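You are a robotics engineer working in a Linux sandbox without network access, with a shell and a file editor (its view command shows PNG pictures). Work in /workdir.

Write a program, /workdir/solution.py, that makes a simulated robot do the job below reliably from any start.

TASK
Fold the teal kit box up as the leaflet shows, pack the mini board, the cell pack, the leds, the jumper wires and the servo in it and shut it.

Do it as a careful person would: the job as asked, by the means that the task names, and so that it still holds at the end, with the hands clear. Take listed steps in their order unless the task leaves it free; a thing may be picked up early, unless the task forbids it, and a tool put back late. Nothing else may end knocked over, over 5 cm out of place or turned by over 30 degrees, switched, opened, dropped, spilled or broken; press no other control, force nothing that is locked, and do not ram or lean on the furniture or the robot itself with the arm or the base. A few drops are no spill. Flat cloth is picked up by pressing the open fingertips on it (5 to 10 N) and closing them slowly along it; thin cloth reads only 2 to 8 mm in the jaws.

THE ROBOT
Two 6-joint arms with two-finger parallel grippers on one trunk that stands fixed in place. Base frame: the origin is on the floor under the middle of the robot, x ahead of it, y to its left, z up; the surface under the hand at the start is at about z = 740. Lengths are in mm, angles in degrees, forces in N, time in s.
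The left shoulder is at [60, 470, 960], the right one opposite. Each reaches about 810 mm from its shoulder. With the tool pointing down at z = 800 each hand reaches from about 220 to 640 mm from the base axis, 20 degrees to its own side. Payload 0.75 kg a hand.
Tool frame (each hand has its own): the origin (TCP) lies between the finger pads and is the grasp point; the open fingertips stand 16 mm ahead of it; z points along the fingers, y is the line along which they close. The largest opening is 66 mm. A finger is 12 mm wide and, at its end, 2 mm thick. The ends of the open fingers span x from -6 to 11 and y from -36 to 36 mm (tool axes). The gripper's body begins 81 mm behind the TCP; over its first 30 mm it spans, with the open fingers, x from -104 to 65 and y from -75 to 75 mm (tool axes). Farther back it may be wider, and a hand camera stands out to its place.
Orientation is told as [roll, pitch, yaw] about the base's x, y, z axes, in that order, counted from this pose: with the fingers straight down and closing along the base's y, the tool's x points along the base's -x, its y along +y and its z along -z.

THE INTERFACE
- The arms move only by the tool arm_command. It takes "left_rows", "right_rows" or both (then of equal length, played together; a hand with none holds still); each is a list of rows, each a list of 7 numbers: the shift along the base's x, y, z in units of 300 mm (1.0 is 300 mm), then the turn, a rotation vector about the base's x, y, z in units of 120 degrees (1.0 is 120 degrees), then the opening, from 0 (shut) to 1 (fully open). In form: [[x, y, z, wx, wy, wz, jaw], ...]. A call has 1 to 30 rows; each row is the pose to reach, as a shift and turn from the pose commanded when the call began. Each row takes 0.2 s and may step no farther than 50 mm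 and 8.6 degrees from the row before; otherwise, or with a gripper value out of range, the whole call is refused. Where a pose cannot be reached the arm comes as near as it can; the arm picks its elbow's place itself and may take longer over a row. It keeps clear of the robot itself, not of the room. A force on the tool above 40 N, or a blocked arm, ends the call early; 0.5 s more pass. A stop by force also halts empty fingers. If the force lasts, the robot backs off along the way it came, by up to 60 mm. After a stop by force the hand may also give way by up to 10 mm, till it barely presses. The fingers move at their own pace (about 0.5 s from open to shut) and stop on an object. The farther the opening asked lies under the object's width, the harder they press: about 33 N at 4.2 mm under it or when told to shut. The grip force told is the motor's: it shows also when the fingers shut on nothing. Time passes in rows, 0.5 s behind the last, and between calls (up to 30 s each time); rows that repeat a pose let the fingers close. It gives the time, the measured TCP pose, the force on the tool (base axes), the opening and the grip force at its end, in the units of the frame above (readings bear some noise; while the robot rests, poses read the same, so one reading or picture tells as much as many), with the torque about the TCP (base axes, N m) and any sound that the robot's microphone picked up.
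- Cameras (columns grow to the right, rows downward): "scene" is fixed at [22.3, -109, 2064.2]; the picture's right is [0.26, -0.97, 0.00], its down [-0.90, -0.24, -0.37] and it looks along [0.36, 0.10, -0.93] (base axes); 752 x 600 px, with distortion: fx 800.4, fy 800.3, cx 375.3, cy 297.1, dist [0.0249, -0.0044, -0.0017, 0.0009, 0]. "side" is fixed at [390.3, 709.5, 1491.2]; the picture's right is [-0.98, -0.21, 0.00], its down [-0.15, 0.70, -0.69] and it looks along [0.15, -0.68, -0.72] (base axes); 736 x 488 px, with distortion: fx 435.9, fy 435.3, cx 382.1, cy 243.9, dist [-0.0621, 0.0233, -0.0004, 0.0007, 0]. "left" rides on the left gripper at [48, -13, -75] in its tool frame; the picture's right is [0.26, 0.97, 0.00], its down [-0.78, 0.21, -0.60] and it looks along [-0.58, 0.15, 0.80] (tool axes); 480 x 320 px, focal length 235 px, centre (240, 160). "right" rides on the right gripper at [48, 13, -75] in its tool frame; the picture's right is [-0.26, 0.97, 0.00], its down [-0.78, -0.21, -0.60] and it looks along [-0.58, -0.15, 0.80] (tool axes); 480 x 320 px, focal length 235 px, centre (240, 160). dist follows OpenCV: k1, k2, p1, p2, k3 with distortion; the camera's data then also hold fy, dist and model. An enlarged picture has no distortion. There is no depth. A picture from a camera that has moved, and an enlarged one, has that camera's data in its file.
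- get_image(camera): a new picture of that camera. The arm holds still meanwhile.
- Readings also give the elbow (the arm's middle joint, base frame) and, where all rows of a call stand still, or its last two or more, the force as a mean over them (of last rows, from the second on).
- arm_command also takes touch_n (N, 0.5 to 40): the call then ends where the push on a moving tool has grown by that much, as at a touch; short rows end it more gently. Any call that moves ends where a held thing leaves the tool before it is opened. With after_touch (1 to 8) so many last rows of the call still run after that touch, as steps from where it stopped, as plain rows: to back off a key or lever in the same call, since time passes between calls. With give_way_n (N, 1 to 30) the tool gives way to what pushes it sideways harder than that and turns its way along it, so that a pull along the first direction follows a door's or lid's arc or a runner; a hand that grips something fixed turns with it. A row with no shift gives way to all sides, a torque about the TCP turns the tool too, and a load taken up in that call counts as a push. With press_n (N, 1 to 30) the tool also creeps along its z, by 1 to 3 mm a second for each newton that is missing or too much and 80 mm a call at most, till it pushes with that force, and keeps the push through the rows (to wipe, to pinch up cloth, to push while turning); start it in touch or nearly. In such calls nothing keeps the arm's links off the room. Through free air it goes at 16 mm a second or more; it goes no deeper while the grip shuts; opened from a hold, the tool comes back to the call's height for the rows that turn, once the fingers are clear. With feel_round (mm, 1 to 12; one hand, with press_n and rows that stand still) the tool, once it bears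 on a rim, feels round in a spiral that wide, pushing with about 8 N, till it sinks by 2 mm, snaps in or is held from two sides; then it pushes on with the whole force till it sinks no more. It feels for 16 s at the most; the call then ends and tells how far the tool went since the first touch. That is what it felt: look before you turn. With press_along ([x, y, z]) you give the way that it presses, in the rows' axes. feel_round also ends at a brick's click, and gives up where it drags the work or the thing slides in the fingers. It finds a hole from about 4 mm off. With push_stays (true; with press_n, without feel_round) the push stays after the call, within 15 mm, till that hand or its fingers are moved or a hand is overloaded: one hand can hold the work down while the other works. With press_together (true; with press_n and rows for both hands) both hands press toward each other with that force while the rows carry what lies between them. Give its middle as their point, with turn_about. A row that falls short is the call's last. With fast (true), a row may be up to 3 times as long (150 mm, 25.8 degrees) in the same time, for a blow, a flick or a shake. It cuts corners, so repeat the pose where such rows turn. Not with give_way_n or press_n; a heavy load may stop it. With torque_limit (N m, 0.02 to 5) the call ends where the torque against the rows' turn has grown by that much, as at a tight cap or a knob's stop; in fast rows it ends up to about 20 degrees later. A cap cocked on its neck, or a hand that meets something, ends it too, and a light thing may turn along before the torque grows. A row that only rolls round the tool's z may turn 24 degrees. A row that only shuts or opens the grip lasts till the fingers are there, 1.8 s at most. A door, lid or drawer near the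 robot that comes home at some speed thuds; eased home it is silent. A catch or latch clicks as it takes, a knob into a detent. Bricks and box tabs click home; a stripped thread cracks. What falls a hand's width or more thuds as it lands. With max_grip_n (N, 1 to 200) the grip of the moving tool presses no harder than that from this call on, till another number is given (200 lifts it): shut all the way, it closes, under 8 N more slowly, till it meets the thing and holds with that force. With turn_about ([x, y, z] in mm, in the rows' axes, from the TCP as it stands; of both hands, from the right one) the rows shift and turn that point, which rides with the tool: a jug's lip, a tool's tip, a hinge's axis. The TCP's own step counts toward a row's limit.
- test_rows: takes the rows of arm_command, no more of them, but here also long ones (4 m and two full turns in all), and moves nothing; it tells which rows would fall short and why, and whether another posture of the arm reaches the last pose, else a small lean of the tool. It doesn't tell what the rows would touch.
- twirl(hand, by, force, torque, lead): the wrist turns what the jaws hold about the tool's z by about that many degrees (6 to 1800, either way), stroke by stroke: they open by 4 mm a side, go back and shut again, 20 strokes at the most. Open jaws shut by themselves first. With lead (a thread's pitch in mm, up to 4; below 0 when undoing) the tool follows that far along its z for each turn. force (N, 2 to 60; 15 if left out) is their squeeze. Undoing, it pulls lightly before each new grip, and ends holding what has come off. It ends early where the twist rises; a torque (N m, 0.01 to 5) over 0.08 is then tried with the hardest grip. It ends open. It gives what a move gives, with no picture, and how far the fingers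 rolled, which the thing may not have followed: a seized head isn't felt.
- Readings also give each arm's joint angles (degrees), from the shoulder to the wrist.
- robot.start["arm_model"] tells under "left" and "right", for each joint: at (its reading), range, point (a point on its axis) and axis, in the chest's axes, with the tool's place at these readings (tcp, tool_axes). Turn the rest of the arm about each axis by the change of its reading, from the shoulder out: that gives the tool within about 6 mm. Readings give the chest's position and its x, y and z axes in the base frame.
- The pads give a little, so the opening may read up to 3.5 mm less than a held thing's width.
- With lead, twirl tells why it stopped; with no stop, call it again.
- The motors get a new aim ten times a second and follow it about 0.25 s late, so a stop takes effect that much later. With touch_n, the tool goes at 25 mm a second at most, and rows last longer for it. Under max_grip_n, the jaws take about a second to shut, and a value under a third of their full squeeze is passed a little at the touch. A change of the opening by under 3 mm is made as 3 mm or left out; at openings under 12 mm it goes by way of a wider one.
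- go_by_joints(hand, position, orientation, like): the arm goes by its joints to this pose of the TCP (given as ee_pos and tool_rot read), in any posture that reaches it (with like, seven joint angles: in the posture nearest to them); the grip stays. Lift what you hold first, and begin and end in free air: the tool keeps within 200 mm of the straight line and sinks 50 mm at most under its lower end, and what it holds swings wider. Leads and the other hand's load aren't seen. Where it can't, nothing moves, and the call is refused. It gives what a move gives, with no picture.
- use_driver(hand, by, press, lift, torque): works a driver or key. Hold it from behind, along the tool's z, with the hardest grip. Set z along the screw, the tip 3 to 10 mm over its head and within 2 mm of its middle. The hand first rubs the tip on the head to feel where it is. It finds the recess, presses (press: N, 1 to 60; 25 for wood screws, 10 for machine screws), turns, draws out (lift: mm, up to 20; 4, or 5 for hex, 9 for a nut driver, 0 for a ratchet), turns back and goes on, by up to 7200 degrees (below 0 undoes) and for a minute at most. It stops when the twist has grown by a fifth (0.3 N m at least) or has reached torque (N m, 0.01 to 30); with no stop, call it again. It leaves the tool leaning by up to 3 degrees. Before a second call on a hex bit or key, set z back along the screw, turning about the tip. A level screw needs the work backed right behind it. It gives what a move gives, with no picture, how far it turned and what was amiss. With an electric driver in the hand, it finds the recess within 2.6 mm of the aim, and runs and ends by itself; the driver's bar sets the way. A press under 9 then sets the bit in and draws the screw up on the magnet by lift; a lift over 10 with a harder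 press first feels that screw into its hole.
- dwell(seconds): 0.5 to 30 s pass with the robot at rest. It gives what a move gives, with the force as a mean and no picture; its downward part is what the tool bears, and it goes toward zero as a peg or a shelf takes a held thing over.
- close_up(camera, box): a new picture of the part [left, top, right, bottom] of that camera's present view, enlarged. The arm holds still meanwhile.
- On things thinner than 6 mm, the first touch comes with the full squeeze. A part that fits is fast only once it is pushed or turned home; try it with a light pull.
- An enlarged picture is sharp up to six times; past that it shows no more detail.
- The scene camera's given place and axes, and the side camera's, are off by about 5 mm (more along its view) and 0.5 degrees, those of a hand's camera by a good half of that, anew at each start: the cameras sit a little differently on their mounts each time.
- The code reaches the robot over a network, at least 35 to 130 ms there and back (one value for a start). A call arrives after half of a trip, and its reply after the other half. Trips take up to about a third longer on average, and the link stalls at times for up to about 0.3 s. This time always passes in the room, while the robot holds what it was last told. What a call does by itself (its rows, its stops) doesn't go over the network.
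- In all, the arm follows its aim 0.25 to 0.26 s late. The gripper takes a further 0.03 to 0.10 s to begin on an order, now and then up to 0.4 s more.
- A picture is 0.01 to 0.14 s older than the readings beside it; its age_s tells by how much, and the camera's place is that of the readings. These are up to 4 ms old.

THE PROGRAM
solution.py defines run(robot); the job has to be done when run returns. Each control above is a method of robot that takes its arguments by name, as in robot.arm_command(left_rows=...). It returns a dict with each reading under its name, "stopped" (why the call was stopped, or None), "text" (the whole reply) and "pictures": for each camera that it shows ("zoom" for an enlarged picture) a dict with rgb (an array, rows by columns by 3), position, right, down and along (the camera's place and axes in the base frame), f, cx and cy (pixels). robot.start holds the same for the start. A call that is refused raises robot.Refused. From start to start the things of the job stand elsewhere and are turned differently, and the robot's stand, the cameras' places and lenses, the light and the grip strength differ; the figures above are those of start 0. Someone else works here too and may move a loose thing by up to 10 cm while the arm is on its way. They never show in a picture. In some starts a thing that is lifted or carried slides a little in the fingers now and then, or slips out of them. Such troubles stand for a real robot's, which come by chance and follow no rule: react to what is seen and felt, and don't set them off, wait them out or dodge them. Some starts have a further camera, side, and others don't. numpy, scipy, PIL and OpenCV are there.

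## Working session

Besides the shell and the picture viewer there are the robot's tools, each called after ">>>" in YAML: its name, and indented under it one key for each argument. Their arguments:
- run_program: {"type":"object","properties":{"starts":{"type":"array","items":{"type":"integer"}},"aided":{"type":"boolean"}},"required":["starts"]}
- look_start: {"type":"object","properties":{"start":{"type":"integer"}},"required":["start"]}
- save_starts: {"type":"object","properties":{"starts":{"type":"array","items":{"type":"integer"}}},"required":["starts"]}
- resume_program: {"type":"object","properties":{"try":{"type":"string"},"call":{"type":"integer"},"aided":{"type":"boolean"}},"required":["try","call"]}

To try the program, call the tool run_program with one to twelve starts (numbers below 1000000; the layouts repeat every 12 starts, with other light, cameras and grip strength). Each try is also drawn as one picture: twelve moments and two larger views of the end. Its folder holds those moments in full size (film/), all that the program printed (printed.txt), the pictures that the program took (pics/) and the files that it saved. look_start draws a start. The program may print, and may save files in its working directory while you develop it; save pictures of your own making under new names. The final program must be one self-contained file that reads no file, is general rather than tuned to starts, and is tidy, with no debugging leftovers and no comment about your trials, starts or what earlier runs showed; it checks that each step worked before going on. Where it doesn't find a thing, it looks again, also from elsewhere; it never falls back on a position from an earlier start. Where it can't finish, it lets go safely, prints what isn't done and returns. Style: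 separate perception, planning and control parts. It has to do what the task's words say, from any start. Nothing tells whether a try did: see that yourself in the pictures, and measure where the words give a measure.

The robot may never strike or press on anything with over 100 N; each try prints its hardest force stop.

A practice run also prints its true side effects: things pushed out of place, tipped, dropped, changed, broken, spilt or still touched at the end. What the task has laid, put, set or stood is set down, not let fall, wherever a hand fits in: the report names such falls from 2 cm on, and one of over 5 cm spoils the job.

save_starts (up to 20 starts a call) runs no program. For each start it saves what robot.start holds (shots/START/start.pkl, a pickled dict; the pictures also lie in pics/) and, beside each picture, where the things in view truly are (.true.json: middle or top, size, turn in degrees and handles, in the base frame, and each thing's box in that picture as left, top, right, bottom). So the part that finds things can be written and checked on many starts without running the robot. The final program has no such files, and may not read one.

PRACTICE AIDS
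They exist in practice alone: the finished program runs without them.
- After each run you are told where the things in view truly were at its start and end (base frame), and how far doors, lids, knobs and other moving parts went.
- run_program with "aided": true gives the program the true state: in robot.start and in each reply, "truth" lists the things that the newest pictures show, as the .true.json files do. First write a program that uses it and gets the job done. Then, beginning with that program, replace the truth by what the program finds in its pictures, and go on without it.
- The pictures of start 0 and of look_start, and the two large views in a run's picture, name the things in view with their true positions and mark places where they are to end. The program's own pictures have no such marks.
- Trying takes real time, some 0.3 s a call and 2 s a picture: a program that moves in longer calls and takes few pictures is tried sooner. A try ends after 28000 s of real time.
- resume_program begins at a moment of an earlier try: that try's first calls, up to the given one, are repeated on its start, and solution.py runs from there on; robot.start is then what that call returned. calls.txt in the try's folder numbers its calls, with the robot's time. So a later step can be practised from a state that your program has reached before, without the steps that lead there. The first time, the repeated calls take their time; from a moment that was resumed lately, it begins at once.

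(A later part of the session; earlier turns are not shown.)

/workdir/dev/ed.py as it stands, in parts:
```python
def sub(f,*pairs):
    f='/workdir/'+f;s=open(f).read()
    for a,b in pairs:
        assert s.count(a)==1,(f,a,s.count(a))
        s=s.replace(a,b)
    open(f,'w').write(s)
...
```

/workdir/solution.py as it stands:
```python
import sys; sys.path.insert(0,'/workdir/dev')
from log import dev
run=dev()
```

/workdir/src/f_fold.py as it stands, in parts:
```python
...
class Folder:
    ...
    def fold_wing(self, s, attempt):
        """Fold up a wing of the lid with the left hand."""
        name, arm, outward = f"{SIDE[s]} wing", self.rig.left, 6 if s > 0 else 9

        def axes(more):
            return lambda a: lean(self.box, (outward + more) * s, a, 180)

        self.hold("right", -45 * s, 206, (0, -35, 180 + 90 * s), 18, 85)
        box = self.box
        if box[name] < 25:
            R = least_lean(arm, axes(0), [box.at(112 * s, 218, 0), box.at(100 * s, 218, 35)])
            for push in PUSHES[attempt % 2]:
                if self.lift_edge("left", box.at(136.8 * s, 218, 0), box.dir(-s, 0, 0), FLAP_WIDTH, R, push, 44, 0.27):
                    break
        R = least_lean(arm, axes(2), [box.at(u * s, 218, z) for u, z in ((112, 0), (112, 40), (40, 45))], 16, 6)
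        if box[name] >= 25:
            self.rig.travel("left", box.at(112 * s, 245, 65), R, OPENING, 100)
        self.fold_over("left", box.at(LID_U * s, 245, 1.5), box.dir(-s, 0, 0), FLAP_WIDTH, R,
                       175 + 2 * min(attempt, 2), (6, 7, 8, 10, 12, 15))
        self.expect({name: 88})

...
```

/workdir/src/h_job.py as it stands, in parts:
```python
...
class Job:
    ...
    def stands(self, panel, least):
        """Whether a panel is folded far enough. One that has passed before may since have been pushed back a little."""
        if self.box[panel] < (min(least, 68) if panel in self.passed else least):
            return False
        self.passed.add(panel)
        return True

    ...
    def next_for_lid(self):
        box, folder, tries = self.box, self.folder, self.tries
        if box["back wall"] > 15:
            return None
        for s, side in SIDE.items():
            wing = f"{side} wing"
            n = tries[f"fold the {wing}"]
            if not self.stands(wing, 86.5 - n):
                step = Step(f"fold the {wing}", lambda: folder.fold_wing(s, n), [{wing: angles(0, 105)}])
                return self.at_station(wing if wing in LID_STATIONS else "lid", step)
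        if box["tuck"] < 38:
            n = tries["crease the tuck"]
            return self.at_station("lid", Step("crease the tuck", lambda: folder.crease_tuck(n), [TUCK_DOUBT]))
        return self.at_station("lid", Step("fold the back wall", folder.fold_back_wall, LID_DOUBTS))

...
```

```bash
cd /workdir; ls dev; cat dev/dev.sh
```

```text
__pycache__
brief.sh
build.sh
cal_6.pkl
cast.py
col.py
collect.py
dev.sh
dry.py
drydrag.py
ed.py
ends.py
fold.py
full1.py
full2.py
geo.py
kin.py
last.sh
lay.py
lib.py
lifts.py
lint.py
load.py
log.py
looks.py
mc.py
mont.py
pk.py
pk_test.py
probe.py
rect.py
shots_6.pkl
slot.py
vis.py
walls.py
x.py
printf "import sys; sys.path.insert(0,'/workdir/dev')\nfrom log import dev\nrun=dev($1)\n" > /workdir/solution.py
```

```bash
cd /workdir; cat dev/walls.py; cat dev/log.py | head -120
```

```text
import glob,re,sys
import numpy as np
for f in sorted(glob.glob('/workdir/runs/*/log.txt')):
    r=f.split('/')[3]
    if r<sys.argv[1]: continue
    t=re.sub(r' +',' ',open(f).read())
    for b in t.split('\n== '):
        h=b.split('\n')[0]
        if 'fold the '+sys.argv[2] not in h: continue
        L=[l for l in b.split('\n') if 'fold_over' in l]
        o=[]
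        for l in L[1:-2]:
            m=re.search(r'[LR] ([-\d,]+) e ([-\d,]+) F ([-\d,]+)',l) if 'L ' not in l or ' R ' not in l else None
            if not m: continue
            F=np.linalg.norm(eval(m[3]));a=re.search(r'(NW|FAR|wg)=(\d+)',l)
            o.append(f"{a[2] if a else '-'}/{'STOP' if 'STOP' in l else round(F)}")
        a=re.search(r'(NW|FAR|wg)=(\d+)',L[-2]) if len(L)>1 else None
        print(r[:3],r[9:],' '.join(o),'->',a and a[2])
"""development wrapper: logs moves and looks against the truth, keeps state for resuming"""
import glob,pickle,json,time,os,sys,traceback
for _f in sorted(glob.glob('/workdir/src/[a-y]*.py')): exec(compile(open(_f).read(),_f,'exec'))
np.set_printoptions(precision=1,suppress=True,linewidth=200)
NAMES={'left side':'near wall','right side':'far wall','left front ear':'near front ear','right front ear':'far front ear','left back ear':'near back ear','right back ear':'far back ear','left lid wing':'near wing','right lid wing':'far wing','lid flap':'tuck'}
SH={'near wall':'NW','far wall':'FAR','near front ear':'nfe','far front ear':'ffe','near back ear':'nbe','far back ear':'fbe','front wall':'FW','wall top':'WT','inner wall':'IW','back wall':'BW','lid':'LID','near wing':'nwg','far wing':'fwg','tuck':'TK'}
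class S: n=0;T={};said={};job=None;kept={};extra='';off=None;t0=time.time();ts=0
def out(*a):
    with open('log.txt','a') as f: print(*a,file=f)
def print(*a,_p=print,**k):
    _p(*a,**k)
    if not k: out('!!',*a)
def note(r):
    S.ts=r.get('time_s',S.ts)
    for t in r.get('truth',[]): S.T[t['name']]=t
def truefolds(): return {NAMES.get(n[13:],n[13:]):t['now'] for n,t in S.T.items() if 'now' in t and n.startswith('teal')}
def state():
    o='';b=S.T.get('teal kit box')
    if b:
        p=np.r_[b['centre'],b['yaw'],b['tilt']]
        if 'box' not in S.said or np.abs(p-S.said['box']).max()>1.9: S.said['box']=p;o+='box(%.0f,%.0f,%.0f y%.0f t%.0f) '%tuple(p-[0,0,741,0,0])
    for n,v in truefolds().items():
        if abs(v-S.said.get(n,0))>1.4: S.said[n]=v;o+=f'{SH[n]}={v:.0f} '
    return o
_call=Rig.call
def call(s,control,**k):
    S.n+=1;r=_call(s,control,**k);note(r)
    if r.get('stopped'): S.extra+=' STOP:'+r['stopped'][:60]
    if r.get('heard'): S.extra+=' heard:'+str(r['heard'])
    return r
Rig.call=call
def where():
    f=[x for x in traceback.extract_stack() if 'src/' in x.filename and 'control' not in x.filename and x.name not in('work','move','see_unmoved','hold')]
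    return f'{f[-1].name}:{f[-1].lineno}' if f else ''
_move=Rig.move
def move(s,**k):
    try: _move(s,**k)
    finally:
        B=S.job.box or Frame(0,0,0);f=lambda v,k=0:','.join(f'{x:.{k}f}' for x in v);o=f'  {S.n} {where()}'
        for h in HANDS:
            if h in k and (not(isinstance(k[h],list) and k[h][-1].tip is None) or len([x for x in HANDS if x in k])==1):
                a=s.arms[h];o+=f" {h[0].upper()} {f(B.local(a.tip))} e {f((a.tip-a.aim.tip)@B.R)} F {f(a.force@B.R)}"+(f" w{a.width}" if a.width>a.aim.jaw+1 else '')
        out(o,'|',state()+S.extra);S.extra=''
Rig.move=move
_fit=fit_box
def fit_box(*a,**k):
    r=_fit(*a,**k);S.share=r[1];return r
_look=Eyes.look
def look(s,*doubts):
    b=_look(s,*doubts);t=S.T.get('teal kit box');o=''
    if t:
        d=np.r_[b.origin[:2]-t['centre'][:2],b.yaw-t['yaw']]
        if S.off is None: S.off=d
        o=f'err {d-S.off}'
    T=truefolds();names=[n for d in doubts for n in d]
    out(f"{'' if doubts else '  '}{S.n} look {b.origin[:2]} {b.yaw:.1f} q{S.share:.2f} {o}",' '.join(f"{SH[n]}={b[n]:.0f}"+(f"({T[n]:.0f})" if n in T and abs(T[n]-b[n])>1.5 else '') for n in SH if n in names or n in T and abs(T[n]-b[n])>4))
    return b
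Eyes.look=look
_cal=calibrate_arm
def calibrate_arm(model,shots,touches=()):
    t=time.time();pickle.dump([(cv2.imencode('.png',v.rgb)[1],q,m,(*b.origin[:2],b.yaw)) for v,q,m,b in shots],open(f'shots_{model.chain.sign}.pkl','wb'))
    dz=[round(model.tip(q)[0][2]-z,1) for q,z in touches];r=_cal(model,shots,touches);touches and out('cal dz',*dz,len(shots),r[0],round(r[1],2),model.errors,round(time.time()-t));return r
_pn=Eyes.packet_near
def packet_near(s,q):
    n=S.n;p=_pn(s,q);out('  hand sees' if S.n==n+1 else '!! scene sees',q.name,p and (p.origin-q.origin)[:2],p and round(wrap(p.yaw-q.yaw,180)),p and p.size)
    return p
Eyes.packet_near=packet_near
_take=Job.take
def take(s,step):
    e=s.eyes;S.kept[S.n]=dict(arms={h:(a.model.errors,) for h,a in s.rig.arms.items()},box=(*e.box.origin[:2],e.box.yaw,e.box.folds),errors=e.errors,stations={k:(*f.origin[:2],f.yaw) for k,f in s.stations.items()},tries=dict(s.tries),todo=len(s.to_do),heard=s.rig.clicks,packed={n:((*p.origin[:2],p.yaw,p.size),(*b.origin[:2],b.yaw)) for n,(p,b) in e.packed.items()},off=S.off,scene=S.scene)
    pickle.dump(S.kept,open('kept.pkl','wb'))
    out(f'== {S.n} {step.name} (sim {S.ts:.0f} real {time.time()-S.t0:.0f})')
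    if S.stop and S.stop in step.name: raise Trouble('stop asked')
    _take(s,step)
Job.take=take
def dev(run_no=None,call=0,stop=None,before=None):
    def go(robot):
        S.stop=stop;S.kept={};S.T={};S.said={};S.off=None;S.n=0;S.t0=time.time();note(robot.start);K=None
        if run_no:
            S.kept={k:v for k,v in pickle.load(open(glob.glob(f'/workdir/runs/{run_no}*/kept.pkl')[0],'rb')).items() if k<=call};K=S.kept[call]
            robot.start.setdefault('pictures',{})['scene']=K['scene']
            if 'left_ee_pos' not in robot.start: robot.start.update(robot.dwell(seconds=.5));robot.start['pictures']={'scene':K['scene']};call_=1
            else: call_=0
        S.scene={k:(np.zeros_like(v) if k=='rgb' else v) for k,v in robot.start['pictures']['scene'].items()}
        S.job=job=Job(robot)
        try:
            if K:
                S.n=call+call_;S.off=K['off'];e=job.eyes;e.box=Box(*K['box']);e.errors=K['errors'];job.stations={k:Frame(*v) for k,v in K['stations'].items()}
                job.tries.update(K['tries']);job.passed={n for n in PANELS if e.box[n]>68 and any('ear' in k for k in K['tries'])};job.to_do=job.to_do[-K['todo']:];job.rig.clicks=K['heard'] if isinstance(K['heard'],int) else K['heard'].count('click');job.stations.setdefault('near wing',job.stations['lid']);e.packed={n:(Packet(n,*p),Frame(*b)) for n,(p,b) in K.get('packed',{}).items()}
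                for h,a in job.rig.arms.items(): a.model.errors=K['arms'][h][0];job.rig.jump(h,PARKING[h],DOWN)
                before and exec(before,globals(),dict(job=job,e=e,f=job.folder))
                e.survey();job.table=e.table
            else: job.prepare();out('stations',[(round(f.origin[0]),round(f.origin[1])) for k,f in job.stations.items()],'cam',job.eyes.errors,'off',S.off,'found',len(job.eyes.packets),'edge',[Plan.POINTS[job.table.top[:,int(Plan.cells(np.array([0,y]))[1])].argmax(),0,0] for y in (-50,80)])
            job.work();out('DONE',S.n,f'sim {S.ts:.0f} real {time.time()-S.t0:.0f}',{SH[k]:round(v) for k,v in truefolds().items()})
        except Exception as e: out('ERR',repr(e),' < '.join(f'{x.name}:{x.lineno}' for x in traceback.extract_tb(e.__traceback__)[::-1]))
    return go
```

```bash
cd /workdir; for r in 074 075 076; do python3 dev/walls.py $r "near wing"; done; echo;  for r in 075 076; do python3 dev/walls.py $r "far wing"; done
```

```text
074 301 140/8 155/8 172/12 -> 89
074 308 140/7 155/7 172/9 -> 88
074 309 140/7 156/7 172/15 -> 89
074 314 140/9 153/8 170/6 -> 87
074 317 140/7 156/7 172/13 -> 89
074 319 141/8 156/7 172/13 -> 89
074 324 144/7 160/7 172/20 -> 90
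074 327 140/8 156/7 172/13 -> 88
074 328 142/9 156/8 172/11 -> 88
074 330 140/9 155/7 172/11 -> 88
074 334 140/6 156/7 172/8 -> 88
074 335 142/8 159/8 172/18 -> 89
075 328 141/8 156/8 172/12 -> 88
075 337 142/8 158/8 172/15 -> 89
075 339 140/7 157/7 172/13 -> 89
075 340 138/9 154/7 172/8 -> 88
075 341 142/9 158/7 172/13 -> 89
075 342 142/8 156/8 172/9 -> 88
075 343 140/7 155/7 172/9 -> 88
075 344 141/7 155/7 172/11 -> 88
075 345 138/8 154/7 170/7 -> 87
075 346 141/8 153/7 171/5 -> 87
075 347 139/7 154/7 171/5 -> 87
076 338 141/8 156/7 172/9 -> 88
076 348 141/7 156/7 171/6 -> 88
076 349 138/7 153/8 171/7 -> 87
076 350 142/10 159/8 172/16 -> 89
076 351 138/8 154/7 172/7 -> 88
076 352 139/7 155/7 172/9 -> 88
076 353 142/8 157/7 172/14 -> 89
076 354 143/9 158/7 172/12 -> 89
076 355 142/7 156/7 172/11 -> 89
076 357 142/9 158/8 172/21 -> 89
076 358 144/7 159/7 172/17 -> 91
076 359 139/7 153/7 168/7 -> 86
075 328 141/8 156/8 172/12 -> 88
075 337 142/8 158/8 172/15 -> 89
075 339 140/7 157/7 172/13 -> 89
075 340 138/9 154/7 172/8 -> 88
075 341 142/9 158/7 172/13 -> 89
075 342 142/8 156/8 172/9 -> 88
075 343 140/7 155/7 172/9 -> 88
075 344 141/7 155/7 172/11 -> 88
075 345 138/8 154/7 170/7 -> 87
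075 346 141/8 153/7 171/5 -> 87
075 347 139/7 154/7 171/5 -> 87
076 338 141/8 156/7 172/9 -> 88
076 348 141/7 156/7 171/6 -> 88
076 349 138/7 153/8 171/7 -> 87
076 350 142/10 159/8 172/16 -> 89
076 351 138/8 154/7 172/7 -> 88
076 352 139/7 155/7 172/9 -> 88
076 353 142/8 157/7 172/14 -> 89
076 354 143/9 158/7 172/12 -> 89
076 355 142/7 156/7 172/11 -> 89
076 357 142/9 158/8 172/21 -> 89
076 358 144/7 159/7 172/17 -> 91
076 359 139/7 153/7 168/7 -> 86
076 338 141/8 156/7 172/9 -> 88
076 348 141/7 156/7 171/6 -> 88
076 349 138/7 153/8 171/7 -> 87
076 350 142/10 159/8 172/16 -> 89
076 351 138/8 154/7 172/7 -> 88
076 352 139/7 155/7 172/9 -> 88
076 353 142/8 157/7 172/14 -> 89
076 354 143/9 158/7 172/12 -> 89
076 355 142/7 156/7 172/11 -> 89
076 357 142/9 158/8 172/21 -> 89
076 358 144/7 159/7 172/17 -> 91
076 359 139/7 153/7 168/7 -> 86

075 328 156/8 172/13 -> 89
075 337 156/10 172/13 -> 90
075 339 157/10 172/13 -> 90
075 340 156/10 172/15 -> 89
075 341 154/10 172/12 -> 90
075 342 155/10 172/11 -> 89
075 343 156/10 172/12 -> 89
075 344 157/10 172/13 -> 90
075 345 152/11 172/12 -> 90
075 346 156/9 172/13 -> 89
075 347 153/9 172/13 -> 89
076 338 157/10 172/13 -> 90
076 348 153/5 172/9 -> 89
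076 349 154/9 172/7 -> 89
076 350 155/9 172/14 -> 90
076 351 157/10 172/12 -> 90
076 352 155/10 172/7 -> 89
076 353 152/9 172/9 -> 89
076 354 156/10 172/12 -> 89
076 355 155/9 172/13 -> 90
076 357 156/10 172/13 -> 90
076 358 157/9 172/14 -> 90
076 359 157/9 172/14 -> 90
076 338 157/10 172/13 -> 90
076 348 153/5 172/9 -> 89
076 349 154/9 172/7 -> 89
076 350 155/9 172/14 -> 90
076 351 157/10 172/12 -> 90
076 352 155/10 172/7 -> 89
076 353 152/9 172/9 -> 89
076 354 156/10 172/12 -> 89
076 355 155/9 172/13 -> 90
076 357 156/10 172/13 -> 90
076 358 157/9 172/14 -> 90
076 359 157/9 172/14 -> 90
```

```bash
cd /workdir; cp -r src src_076; python3 - <<'E'
import sys;sys.path.insert(0,'dev')
from ed import *
sub('src/f_fold.py',("175 + 2 * min(attempt, 2), (6, 7, 8, 10, 12, 15))","175, (6, 7, 8, 10, 12, 15), 18 + 2 * min(attempt, 3))"))
sub('src/h_job.py',("if not self.stands(wing, 86.5 - n):","if not self.stands(wing, 89.3 - 0.8 * n):      # one that leans outward lands on the side wall"))
E
sh dev/dev.sh "'076_start349',416"; cat solution.py
```

```text
import sys; sys.path.insert(0,'/workdir/dev')
from log import dev
run=dev('076_start349',416)
```

>>> resume_program:
  try: "076_start349"
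  call: 416
  aided: true

```text
start 349: the program ran to its end; ended at 942 s after 224 calls; force stops 0; side effects: none; picture: runs/077_start349/film.png
truly, at the start (base frame, mm): teal kit box middle [393.0, 57.0, 741.0], turned 0.0 degrees; mini board middle [374.0, -249.0, 748.0], turned 89.0 degrees; teal kit box inside top [393.0, 58.0, 743.0], turned 0.0 degrees; cell pack middle [541.0, -192.0, 748.0], turned -86.0 degrees; leds middle [306.0, -263.0, 748.0], turned -120.0 degrees; jumper wires middle [489.0, -269.0, 748.0], turned -23.0 degrees; servo middle [565.0, -290.0, 749.0], turned 101.0 degrees; teal kit box front wall middle [392.0, -54.0, 741.0], turned to -0.0 degrees (shut 90.0, open 0.0); teal kit box left side middle [272.0, 58.0, 741.0], turned to 0.0 degrees (shut 90.0, open 0.0); teal kit box left front ear middle [271.0, -50.0, 741.0], turned to -0.0 degrees (shut 90.0, open 0.0); teal kit box wall top middle [392.0, -86.0, 741.0], turned to -0.0 degrees (shut 90.0, open 0.0); teal kit box inner wall middle [391.0, -118.0, 741.0], turned to -0.0 degrees (shut 90.0, open 0.0); teal kit box back wall middle [394.0, 168.0, 741.0], turned to -0.0 degrees (shut 90.0, open 0.0); teal kit box right side middle [513.0, 56.0, 741.0], turned to -0.0 degrees (shut 90.0, open 0.0); teal kit box right front ear middle [512.0, -52.0, 741.0], turned to -0.0 degrees (shut 90.0, open 0.0); teal kit box left back ear middle [273.0, 165.0, 741.0], turned to 0.0 degrees (shut 90.0, open 0.0)
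truly, at the end (base frame, mm): teal kit box middle [398.0, -127.0, 741.0], turned 1.0 degrees; mini board middle [362.0, -94.0, 751.0], turned -89.0 degrees; teal kit box inside top [398.0, -125.0, 743.0], turned 1.0 degrees; cell pack middle [445.0, -152.0, 751.0], turned 91.0 degrees; leds middle [400.0, -158.0, 751.0], turned 90.0 degrees; jumper wires middle [412.0, -91.0, 751.0], turned -89.0 degrees; servo middle [355.0, -164.0, 752.0], turned 91.0 degrees; green keycap middle [295.0, 542.0, 746.0], turned -88.0 degrees; white keycap middle [347.0, 543.0, 746.0], turned -96.0 degrees; purple keycap middle [295.0, 492.0, 746.0], turned -92.0 degrees; blue keycap middle [347.0, 493.0, 746.0], turned -94.0 degrees; pink keycap middle [399.0, 542.0, 746.0], turned -89.0 degrees; orange keycap middle [295.0, 443.0, 746.0], turned -87.0 degrees; yellow keycap middle [399.0, 493.0, 746.0], turned -83.0 degrees; red keycap middle [347.0, 443.0, 746.0], turned -90.0 degrees; keypad case middle [395.0, 663.0, 757.0], turned -90.0 degrees
truly, parts that move: teal kit box front wall turns from 90 (shut) to 0 (open) degrees: -0 at the start, -0 to 90.4 on the way, 89.5 at the end; teal kit box left side turns from 90 (shut) to 0 (open) degrees: 0 at the start, 0 to 161.9 on the way, 90.4 at the end; teal kit box left front ear turns from 90 (shut) to 0 (open) degrees: -0 at the start, -78 to 167.4 on the way, 89.6 at the end; teal kit box wall top turns from 90 (shut) to 0 (open) degrees: -0 at the start, -0.2 to 98.6 on the way, 89.7 at the end; teal kit box inner wall turns from 90 (shut) to 0 (open) degrees: -0 at the start, -1.1 to 110 on the way, 89.6 at the end; teal kit box back wall turns from 90 (shut) to 0 (open) degrees: -0 at the start, -0.1 to 90.4 on the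 way, 88 at the end; teal kit box right side turns from 90 (shut) to 0 (open) degrees: -0 at the start, -0 to 161.9 on the way, 89.6 at the end; teal kit box right front ear turns from 90 (shut) to 0 (open) degrees: -0 at the start, -78.8 to 167 on the way, 89.6 at the end
```

```bash
cd /workdir; grep -n "fold_over\|wg=\|DONE\|ERR\|==" runs/077_start349/log.txt | cut -c1-200; sh dev/dev.sh
```

```text
1:== 422 fold the near wing (sim 601 real 4)
11:  432 lift_edge:127 L -90,220,39 e -1,-0,-0 F -10,0,-0 | nwg=43 
12:  433 lift_edge:130 L -111,219,30 e -1,1,-2 F 1,-1,2 R 47,207,1 e 2,1,-2 F -3,-6,20 | nwg=17 
13:  434 fold_over:157 L -99,248,8 e 5,1,-1 F -2,4,2 | 
14:  435 fold_over:158 L -43,246,32 e 1,1,-2 F -5,2,4 | nwg=136 
15:  436 fold_over:165 L -38,247,24 e 1,1,-3 F -5,3,4 | nwg=150 
16:  437 fold_over:165 L -34,248,15 e 0,2,-3 F -2,2,5 | nwg=166 
17:  438 fold_over:169 L -34,248,11 e 1,2,-5 F -3,0,6 | nwg=172 
18:  439 fold_over:169 L -34,247,11 e 0,2,-3 F -3,3,15 | 
19:  440 fold_over:169 L -33,248,11 e 0,2,-1 F -6,5,20 | 
20:  441 fold_over:170 L -74,246,42 e -1,0,0 F 4,-4,-2 | nwg=95 
21:  442 fold_over:171 L -74,246,85 e -1,0,-0 F 0,0,-4 | 
25:448 look [ 402.2 -129.3] -0.3 q0.96 err [-1.3  0.4  0.8] nwg=95
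26:== 450 fold the far wing (sim 644 real 25)
36:  460 lift_edge:127 L 93,217,38 e 2,0,-2 F 19,-6,2 | fwg=41 
37:  461 lift_edge:130 L 107,220,28 e -2,2,-3 F -10,7,1 R -47,207,-0 e -2,1,-3 F -2,-4,18 | fwg=16 
38:  462 fold_over:157 L 106,248,7 e 1,2,-0 F 10,-4,-0 | 
39:  463 fold_over:158 L 37,247,23 e -7,2,-10 F 10,-4,-2 | fwg=155 
40:  464 fold_over:165 L 32,248,12 e -2,2,-5 F 4,-1,7 | fwg=172 
41:  465 fold_over:169 L 33,248,11 e -1,3,-4 F 4,-1,14 | 
42:  466 fold_over:169 L 32,248,11 e -1,3,-2 F 2,1,15 | 
43:  467 fold_over:169 L 33,248,11 e -1,2,1 F 4,1,19 | 
44:  468 fold_over:170 L 73,248,37 e 0,2,-3 F -7,4,0 | fwg=97 
45:  469 fold_over:171 L 73,248,80 e 0,2,-5 F -1,1,-4 | 
49:475 look [ 402.9 -127.9] -0.1 q0.96 err [-0.6  0.7 -0.1] fwg=99(97)
50:== 477 crease the tuck (sim 686 real 45)
67:== 497 fold the back wall (sim 720 real 61)
78:== 513 pack the leds (sim 754 real 79)
96:== 533 pack the mini board (sim 781 real 91)
114:== 553 pack the jumper wires (sim 810 real 104)
132:== 573 pack the servo (sim 838 real 118)
150:== 593 pack the cell pack (sim 865 real 131)
168:== 614 shut the lid (sim 893 real 145)
193:DONE 640 sim 942 real 173 {'LID': 94, 'fwg': 96, 'fbe': 90, 'BW': 88, 'TK': 86, 'nbe': 90, 'nwg': 95, 'FAR': 90, 'NW': 90, 'WT': 90, 'IW': 90, 'FW': 90, 'nfe': 90, 'ffe': 90}
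```

```bash
cd /workdir; python3 - <<'E'
import sys;sys.path.insert(0,'dev')
from ed import *
sub('src/f_fold.py',("18 + 2 * min(attempt, 3))","12.5 + min(attempt, 3))"))
E
sh dev/dev.sh; cat solution.py
```

```text
import sys; sys.path.insert(0,'/workdir/dev')
from log import dev
run=dev()
```

>>> run_program:
  starts: [349,359,360,361,362,363,364,365,366,367,368,369]
  aided: true

```text
start 349: the program ran to its end; ended at 913 s after 617 calls; force stops 0; side effects: none; picture: runs/078_start349/film.png
truly, at the start (base frame, mm): teal kit box middle [393.0, 57.0, 741.0], turned 0.0 degrees; mini board middle [374.0, -249.0, 748.0], turned 89.0 degrees; teal kit box inside top [393.0, 58.0, 743.0], turned 0.0 degrees; cell pack middle [541.0, -192.0, 748.0], turned -86.0 degrees; leds middle [306.0, -263.0, 748.0], turned -120.0 degrees; jumper wires middle [489.0, -269.0, 748.0], turned -23.0 degrees; servo middle [565.0, -290.0, 749.0], turned 101.0 degrees; teal kit box front wall middle [392.0, -54.0, 741.0], turned to -0.0 degrees (shut 90.0, open 0.0); teal kit box left side middle [272.0, 58.0, 741.0], turned to 0.0 degrees (shut 90.0, open 0.0); teal kit box left front ear middle [271.0, -50.0, 741.0], turned to -0.0 degrees (shut 90.0, open 0.0); teal kit box wall top middle [392.0, -86.0, 741.0], turned to -0.0 degrees (shut 90.0, open 0.0); teal kit box inner wall middle [391.0, -118.0, 741.0], turned to -0.0 degrees (shut 90.0, open 0.0); teal kit box back wall middle [394.0, 168.0, 741.0], turned to -0.0 degrees (shut 90.0, open 0.0); teal kit box right side middle [513.0, 56.0, 741.0], turned to -0.0 degrees (shut 90.0, open 0.0); teal kit box right front ear middle [512.0, -52.0, 741.0], turned to -0.0 degrees (shut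 90.0, open 0.0); teal kit box left back ear middle [273.0, 165.0, 741.0], turned to 0.0 degrees (shut 90.0, open 0.0)
truly, at the end (base frame, mm): teal kit box middle [400.0, -128.0, 741.0], turned 1.0 degrees; mini board middle [361.0, -95.0, 751.0], turned -89.0 degrees; teal kit box inside top [400.0, -126.0, 743.0], turned 1.0 degrees; cell pack middle [444.0, -162.0, 751.0], turned -89.0 degrees; leds middle [400.0, -164.0, 751.0], turned -90.0 degrees; jumper wires middle [411.0, -95.0, 751.0], turned -89.0 degrees; servo middle [355.0, -169.0, 752.0], turned 92.0 degrees; green keycap middle [295.0, 542.0, 746.0], turned -88.0 degrees; white keycap middle [347.0, 543.0, 746.0], turned -96.0 degrees; purple keycap middle [295.0, 492.0, 746.0], turned -92.0 degrees; blue keycap middle [347.0, 493.0, 746.0], turned -94.0 degrees; pink keycap middle [399.0, 542.0, 746.0], turned -89.0 degrees; orange keycap middle [295.0, 443.0, 746.0], turned -87.0 degrees; yellow keycap middle [399.0, 493.0, 746.0], turned -83.0 degrees; red keycap middle [347.0, 443.0, 746.0], turned -90.0 degrees; keypad case middle [395.0, 663.0, 757.0], turned -90.0 degrees
truly, parts that move: teal kit box front wall turns from 90 (shut) to 0 (open) degrees: -0 at the start, -0 to 90.4 on the way, 89.5 at the end; teal kit box left side turns from 90 (shut) to 0 (open) degrees: 0 at the start, 0 to 161.5 on the way, 89.7 at the end; teal kit box left front ear turns from 90 (shut) to 0 (open) degrees: -0 at the start, -75.9 to 166.8 on the way, 89.6 at the end; teal kit box wall top turns from 90 (shut) to 0 (open) degrees: -0 at the start, -0.2 to 98 on the way, 88.5 at the end; teal kit box inner wall turns from 90 (shut) to 0 (open) degrees: -0 at the start, -0 to 109.1 on the way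, 90.8 at the end; teal kit box back wall turns from 90 (shut) to 0 (open) degrees: -0 at the start, -0.2 to 90.4 on the way, 88 at the end; teal kit box right side turns from 90 (shut) to 0 (open) degrees: -0 at the start, -0 to 161.7 on the way, 89.9 at the end; teal kit box right front ear turns from 90 (shut) to 0 (open) degrees: -0 at the start, -78.9 to 165.2 on the way, 89.6 at the end

start 359: the program ran to its end; ended at 1031 s after 655 calls; force stops 0; side effects: none; picture: runs/078_start359/film.png
truly, at the start (base frame, mm): teal kit box middle [472.0, 147.0, 741.0], turned -18.0 degrees; mini board middle [519.0, -233.0, 748.0], turned 2.0 degrees; teal kit box inside top [473.0, 148.0, 743.0], turned -18.0 degrees; cell pack middle [499.0, -135.0, 748.0], turned 92.0 degrees; leds middle [392.0, -205.0, 748.0], turned 14.0 degrees; jumper wires middle [671.0, -125.0, 748.0], turned 53.0 degrees; servo middle [617.0, -213.0, 749.0], turned 166.0 degrees; teal kit box left front ear middle [324.0, 83.0, 741.0], turned to -0.0 degrees (shut 90.0, open 0.0); teal kit box left side middle [358.0, 185.0, 741.0], turned to 0.0 degrees (shut 90.0, open 0.0); teal kit box front wall middle [437.0, 42.0, 741.0], turned to -0.0 degrees (shut 90.0, open 0.0); teal kit box wall top middle [427.0, 11.0, 741.0], turned to -0.0 degrees (shut 90.0, open 0.0); teal kit box inner wall middle [417.0, -19.0, 741.0], turned to -0.0 degrees (shut 90.0, open 0.0); teal kit box left back ear middle [392.0, 287.0, 741.0], turned to 0.0 degrees (shut 90.0, open 0.0); teal kit box back wall middle [508.0, 252.0, 741.0], turned to -0.0 degrees (shut 90.0, open 0.0); teal kit box right front ear middle [553.0, 7.0, 741.0], turned to -0.0 degrees (shut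 90.0, open 0.0); teal kit box right side middle [587.0, 109.0, 741.0], turned to -0.0 degrees (shut 90.0, open 0.0)
truly, at the end (base frame, mm): teal kit box middle [400.0, -126.0, 741.0], turned 0.0 degrees; mini board middle [360.0, -92.0, 751.0], turned 90.0 degrees; teal kit box inside top [400.0, -124.0, 743.0], turned 0.0 degrees; cell pack middle [443.0, -159.0, 751.0], turned -91.0 degrees; leds middle [403.0, -162.0, 751.0], turned -92.0 degrees; jumper wires middle [408.0, -93.0, 751.0], turned 89.0 degrees; servo middle [355.0, -162.0, 752.0], turned 89.0 degrees; purple keycap middle [395.0, 542.0, 746.0], turned -92.0 degrees; green keycap middle [395.0, 592.0, 746.0], turned -88.0 degrees; orange keycap middle [395.0, 492.0, 746.0], turned -87.0 degrees; blue keycap middle [447.0, 542.0, 746.0], turned -94.0 degrees; white keycap middle [447.0, 592.0, 746.0], turned -96.0 degrees; red keycap middle [447.0, 492.0, 746.0], turned -90.0 degrees; yellow keycap middle [499.0, 542.0, 746.0], turned -83.0 degrees; pink keycap middle [499.0, 592.0, 746.0], turned -89.0 degrees; keypad case middle [495.0, 712.0, 757.0], turned -90.0 degrees
truly, parts that move: teal kit box left front ear turns from 90 (shut) to 0 (open) degrees: -0 at the start, -78.8 to 168.5 on the way, 89.6 at the end; teal kit box left side turns from 90 (shut) to 0 (open) degrees: 0 at the start, 0 to 161.7 on the way, 89.6 at the end; teal kit box front wall turns from 90 (shut) to 0 (open) degrees: -0 at the start, -0 to 90.4 on the way, 89.5 at the end; teal kit box wall top turns from 90 (shut) to 0 (open) degrees: -0 at the start, -0.1 to 98.4 on the way, 88.7 at the end; teal kit box inner wall turns from 90 (shut) to 0 (open) degrees: -0 at the start, -0.9 to 108.3 on the way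, 90.6 at the end; teal kit box left back ear turns from 90 (shut) to 0 (open) degrees: 0 at the start, -78.9 to 167.5 on the way, 89.5 at the end; teal kit box back wall turns from 90 (shut) to 0 (open) degrees: -0 at the start, -0.1 to 90.4 on the way, 87.9 at the end; teal kit box right front ear turns from 90 (shut) to 0 (open) degrees: -0 at the start, -78.9 to 168.8 on the way, 89.6 at the end

start 360: the program ran to its end; ended at 911 s after 624 calls; force stops 0; side effects: none; picture: runs/078_start360/film.png
truly, at the start (base frame, mm): teal kit box middle [443.0, 68.0, 741.0], turned 9.0 degrees; mini board middle [384.0, -216.0, 748.0], turned -107.0 degrees; teal kit box inside top [443.0, 70.0, 743.0], turned 9.0 degrees; cell pack middle [647.0, -316.0, 748.0], turned -90.0 degrees; leds middle [450.0, -325.0, 748.0], turned -126.0 degrees; jumper wires middle [676.0, -205.0, 748.0], turned 17.0 degrees; servo middle [485.0, -204.0, 749.0], turned 90.0 degrees; teal kit box left side middle [324.0, 50.0, 741.0], turned to 0.0 degrees (shut 90.0, open 0.0); teal kit box left back ear middle [308.0, 156.0, 741.0], turned to 0.0 degrees (shut 90.0, open 0.0); teal kit box back wall middle [426.0, 178.0, 741.0], turned to -0.0 degrees (shut 90.0, open 0.0); teal kit box left front ear middle [340.0, -56.0, 741.0], turned to -0.0 degrees (shut 90.0, open 0.0); teal kit box inner wall middle [470.0, -105.0, 741.0], turned to -0.0 degrees (shut 90.0, open 0.0); teal kit box front wall middle [460.0, -41.0, 741.0], turned to -0.0 degrees (shut 90.0, open 0.0); teal kit box left lid wing middle [302.0, 269.0, 741.0], turned to 0.0 degrees (shut 90.0, open 0.0); teal kit box wall top middle [465.0, -73.0, 741.0], turned to -0.0 degrees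 (shut 90.0, open 0.0); teal kit box lid middle [410.0, 282.0, 741.0], turned to 0.0 degrees (shut 90.0, open 0.0)
truly, at the end (base frame, mm): teal kit box middle [405.0, -123.0, 741.0], turned 0.0 degrees; mini board middle [367.0, -90.0, 751.0], turned 90.0 degrees; teal kit box inside top [405.0, -121.0, 743.0], turned 0.0 degrees; cell pack middle [450.0, -142.0, 751.0], turned -89.0 degrees; leds middle [408.0, -155.0, 751.0], turned -90.0 degrees; jumper wires middle [418.0, -91.0, 751.0], turned 90.0 degrees; servo middle [361.0, -158.0, 752.0], turned 91.0 degrees; green keycap middle [395.0, 542.0, 746.0], turned -88.0 degrees; purple keycap middle [395.0, 492.0, 746.0], turned -92.0 degrees; white keycap middle [447.0, 542.0, 746.0], turned -96.0 degrees; orange keycap middle [395.0, 442.0, 746.0], turned -87.0 degrees; blue keycap middle [447.0, 492.0, 746.0], turned -94.0 degrees; red keycap middle [447.0, 442.0, 746.0], turned -90.0 degrees; pink keycap middle [499.0, 542.0, 746.0], turned -89.0 degrees; keypad case middle [495.0, 662.0, 757.0], turned -90.0 degrees; yellow keycap middle [499.0, 492.0, 746.0], turned -83.0 degrees
truly, parts that move: teal kit box left side turns from 90 (shut) to 0 (open) degrees: 0 at the start, 0 to 161.6 on the way, 89.1 at the end; teal kit box left back ear turns from 90 (shut) to 0 (open) degrees: 0 at the start, -78.7 to 165.7 on the way, 85.9 at the end; teal kit box back wall turns from 90 (shut) to 0 (open) degrees: -0 at the start, -0.1 to 28.2 on the way, 27.8 at the end; teal kit box left front ear turns from 90 (shut) to 0 (open) degrees: -0 at the start, -78.1 to 168.3 on the way, 89.6 at the end; teal kit box inner wall turns from 90 (shut) to 0 (open) degrees: -0 at the start, -0.9 to 109.4 on the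 way, 90.2 at the end; teal kit box front wall turns from 90 (shut) to 0 (open) degrees: -0 at the start, -0 to 90.4 on the way, 89.5 at the end; teal kit box left lid wing turns from 90 (shut) to 0 (open) degrees: 0 at the start, -0.3 to 172 on the way, 91.9 at the end; teal kit box wall top turns from 90 (shut) to 0 (open) degrees: -0 at the start, -0.1 to 98.3 on the way, 89.1 at the end
pack the jumper wires: the jumper wires is no longer where it was
pack the jumper wires: the jumper wires is no longer where it was
pack the jumper wires: the jumper wires is no longer where it was
pack the jumper wires: the jumper wires is no longer where it was
pack the jumper wires: the jumper wires is no longer where it was

start 361: the program ran to its end; ended at 960 s after 622 calls; force stops 0; side effects: none; picture: runs/078_start361/film.png
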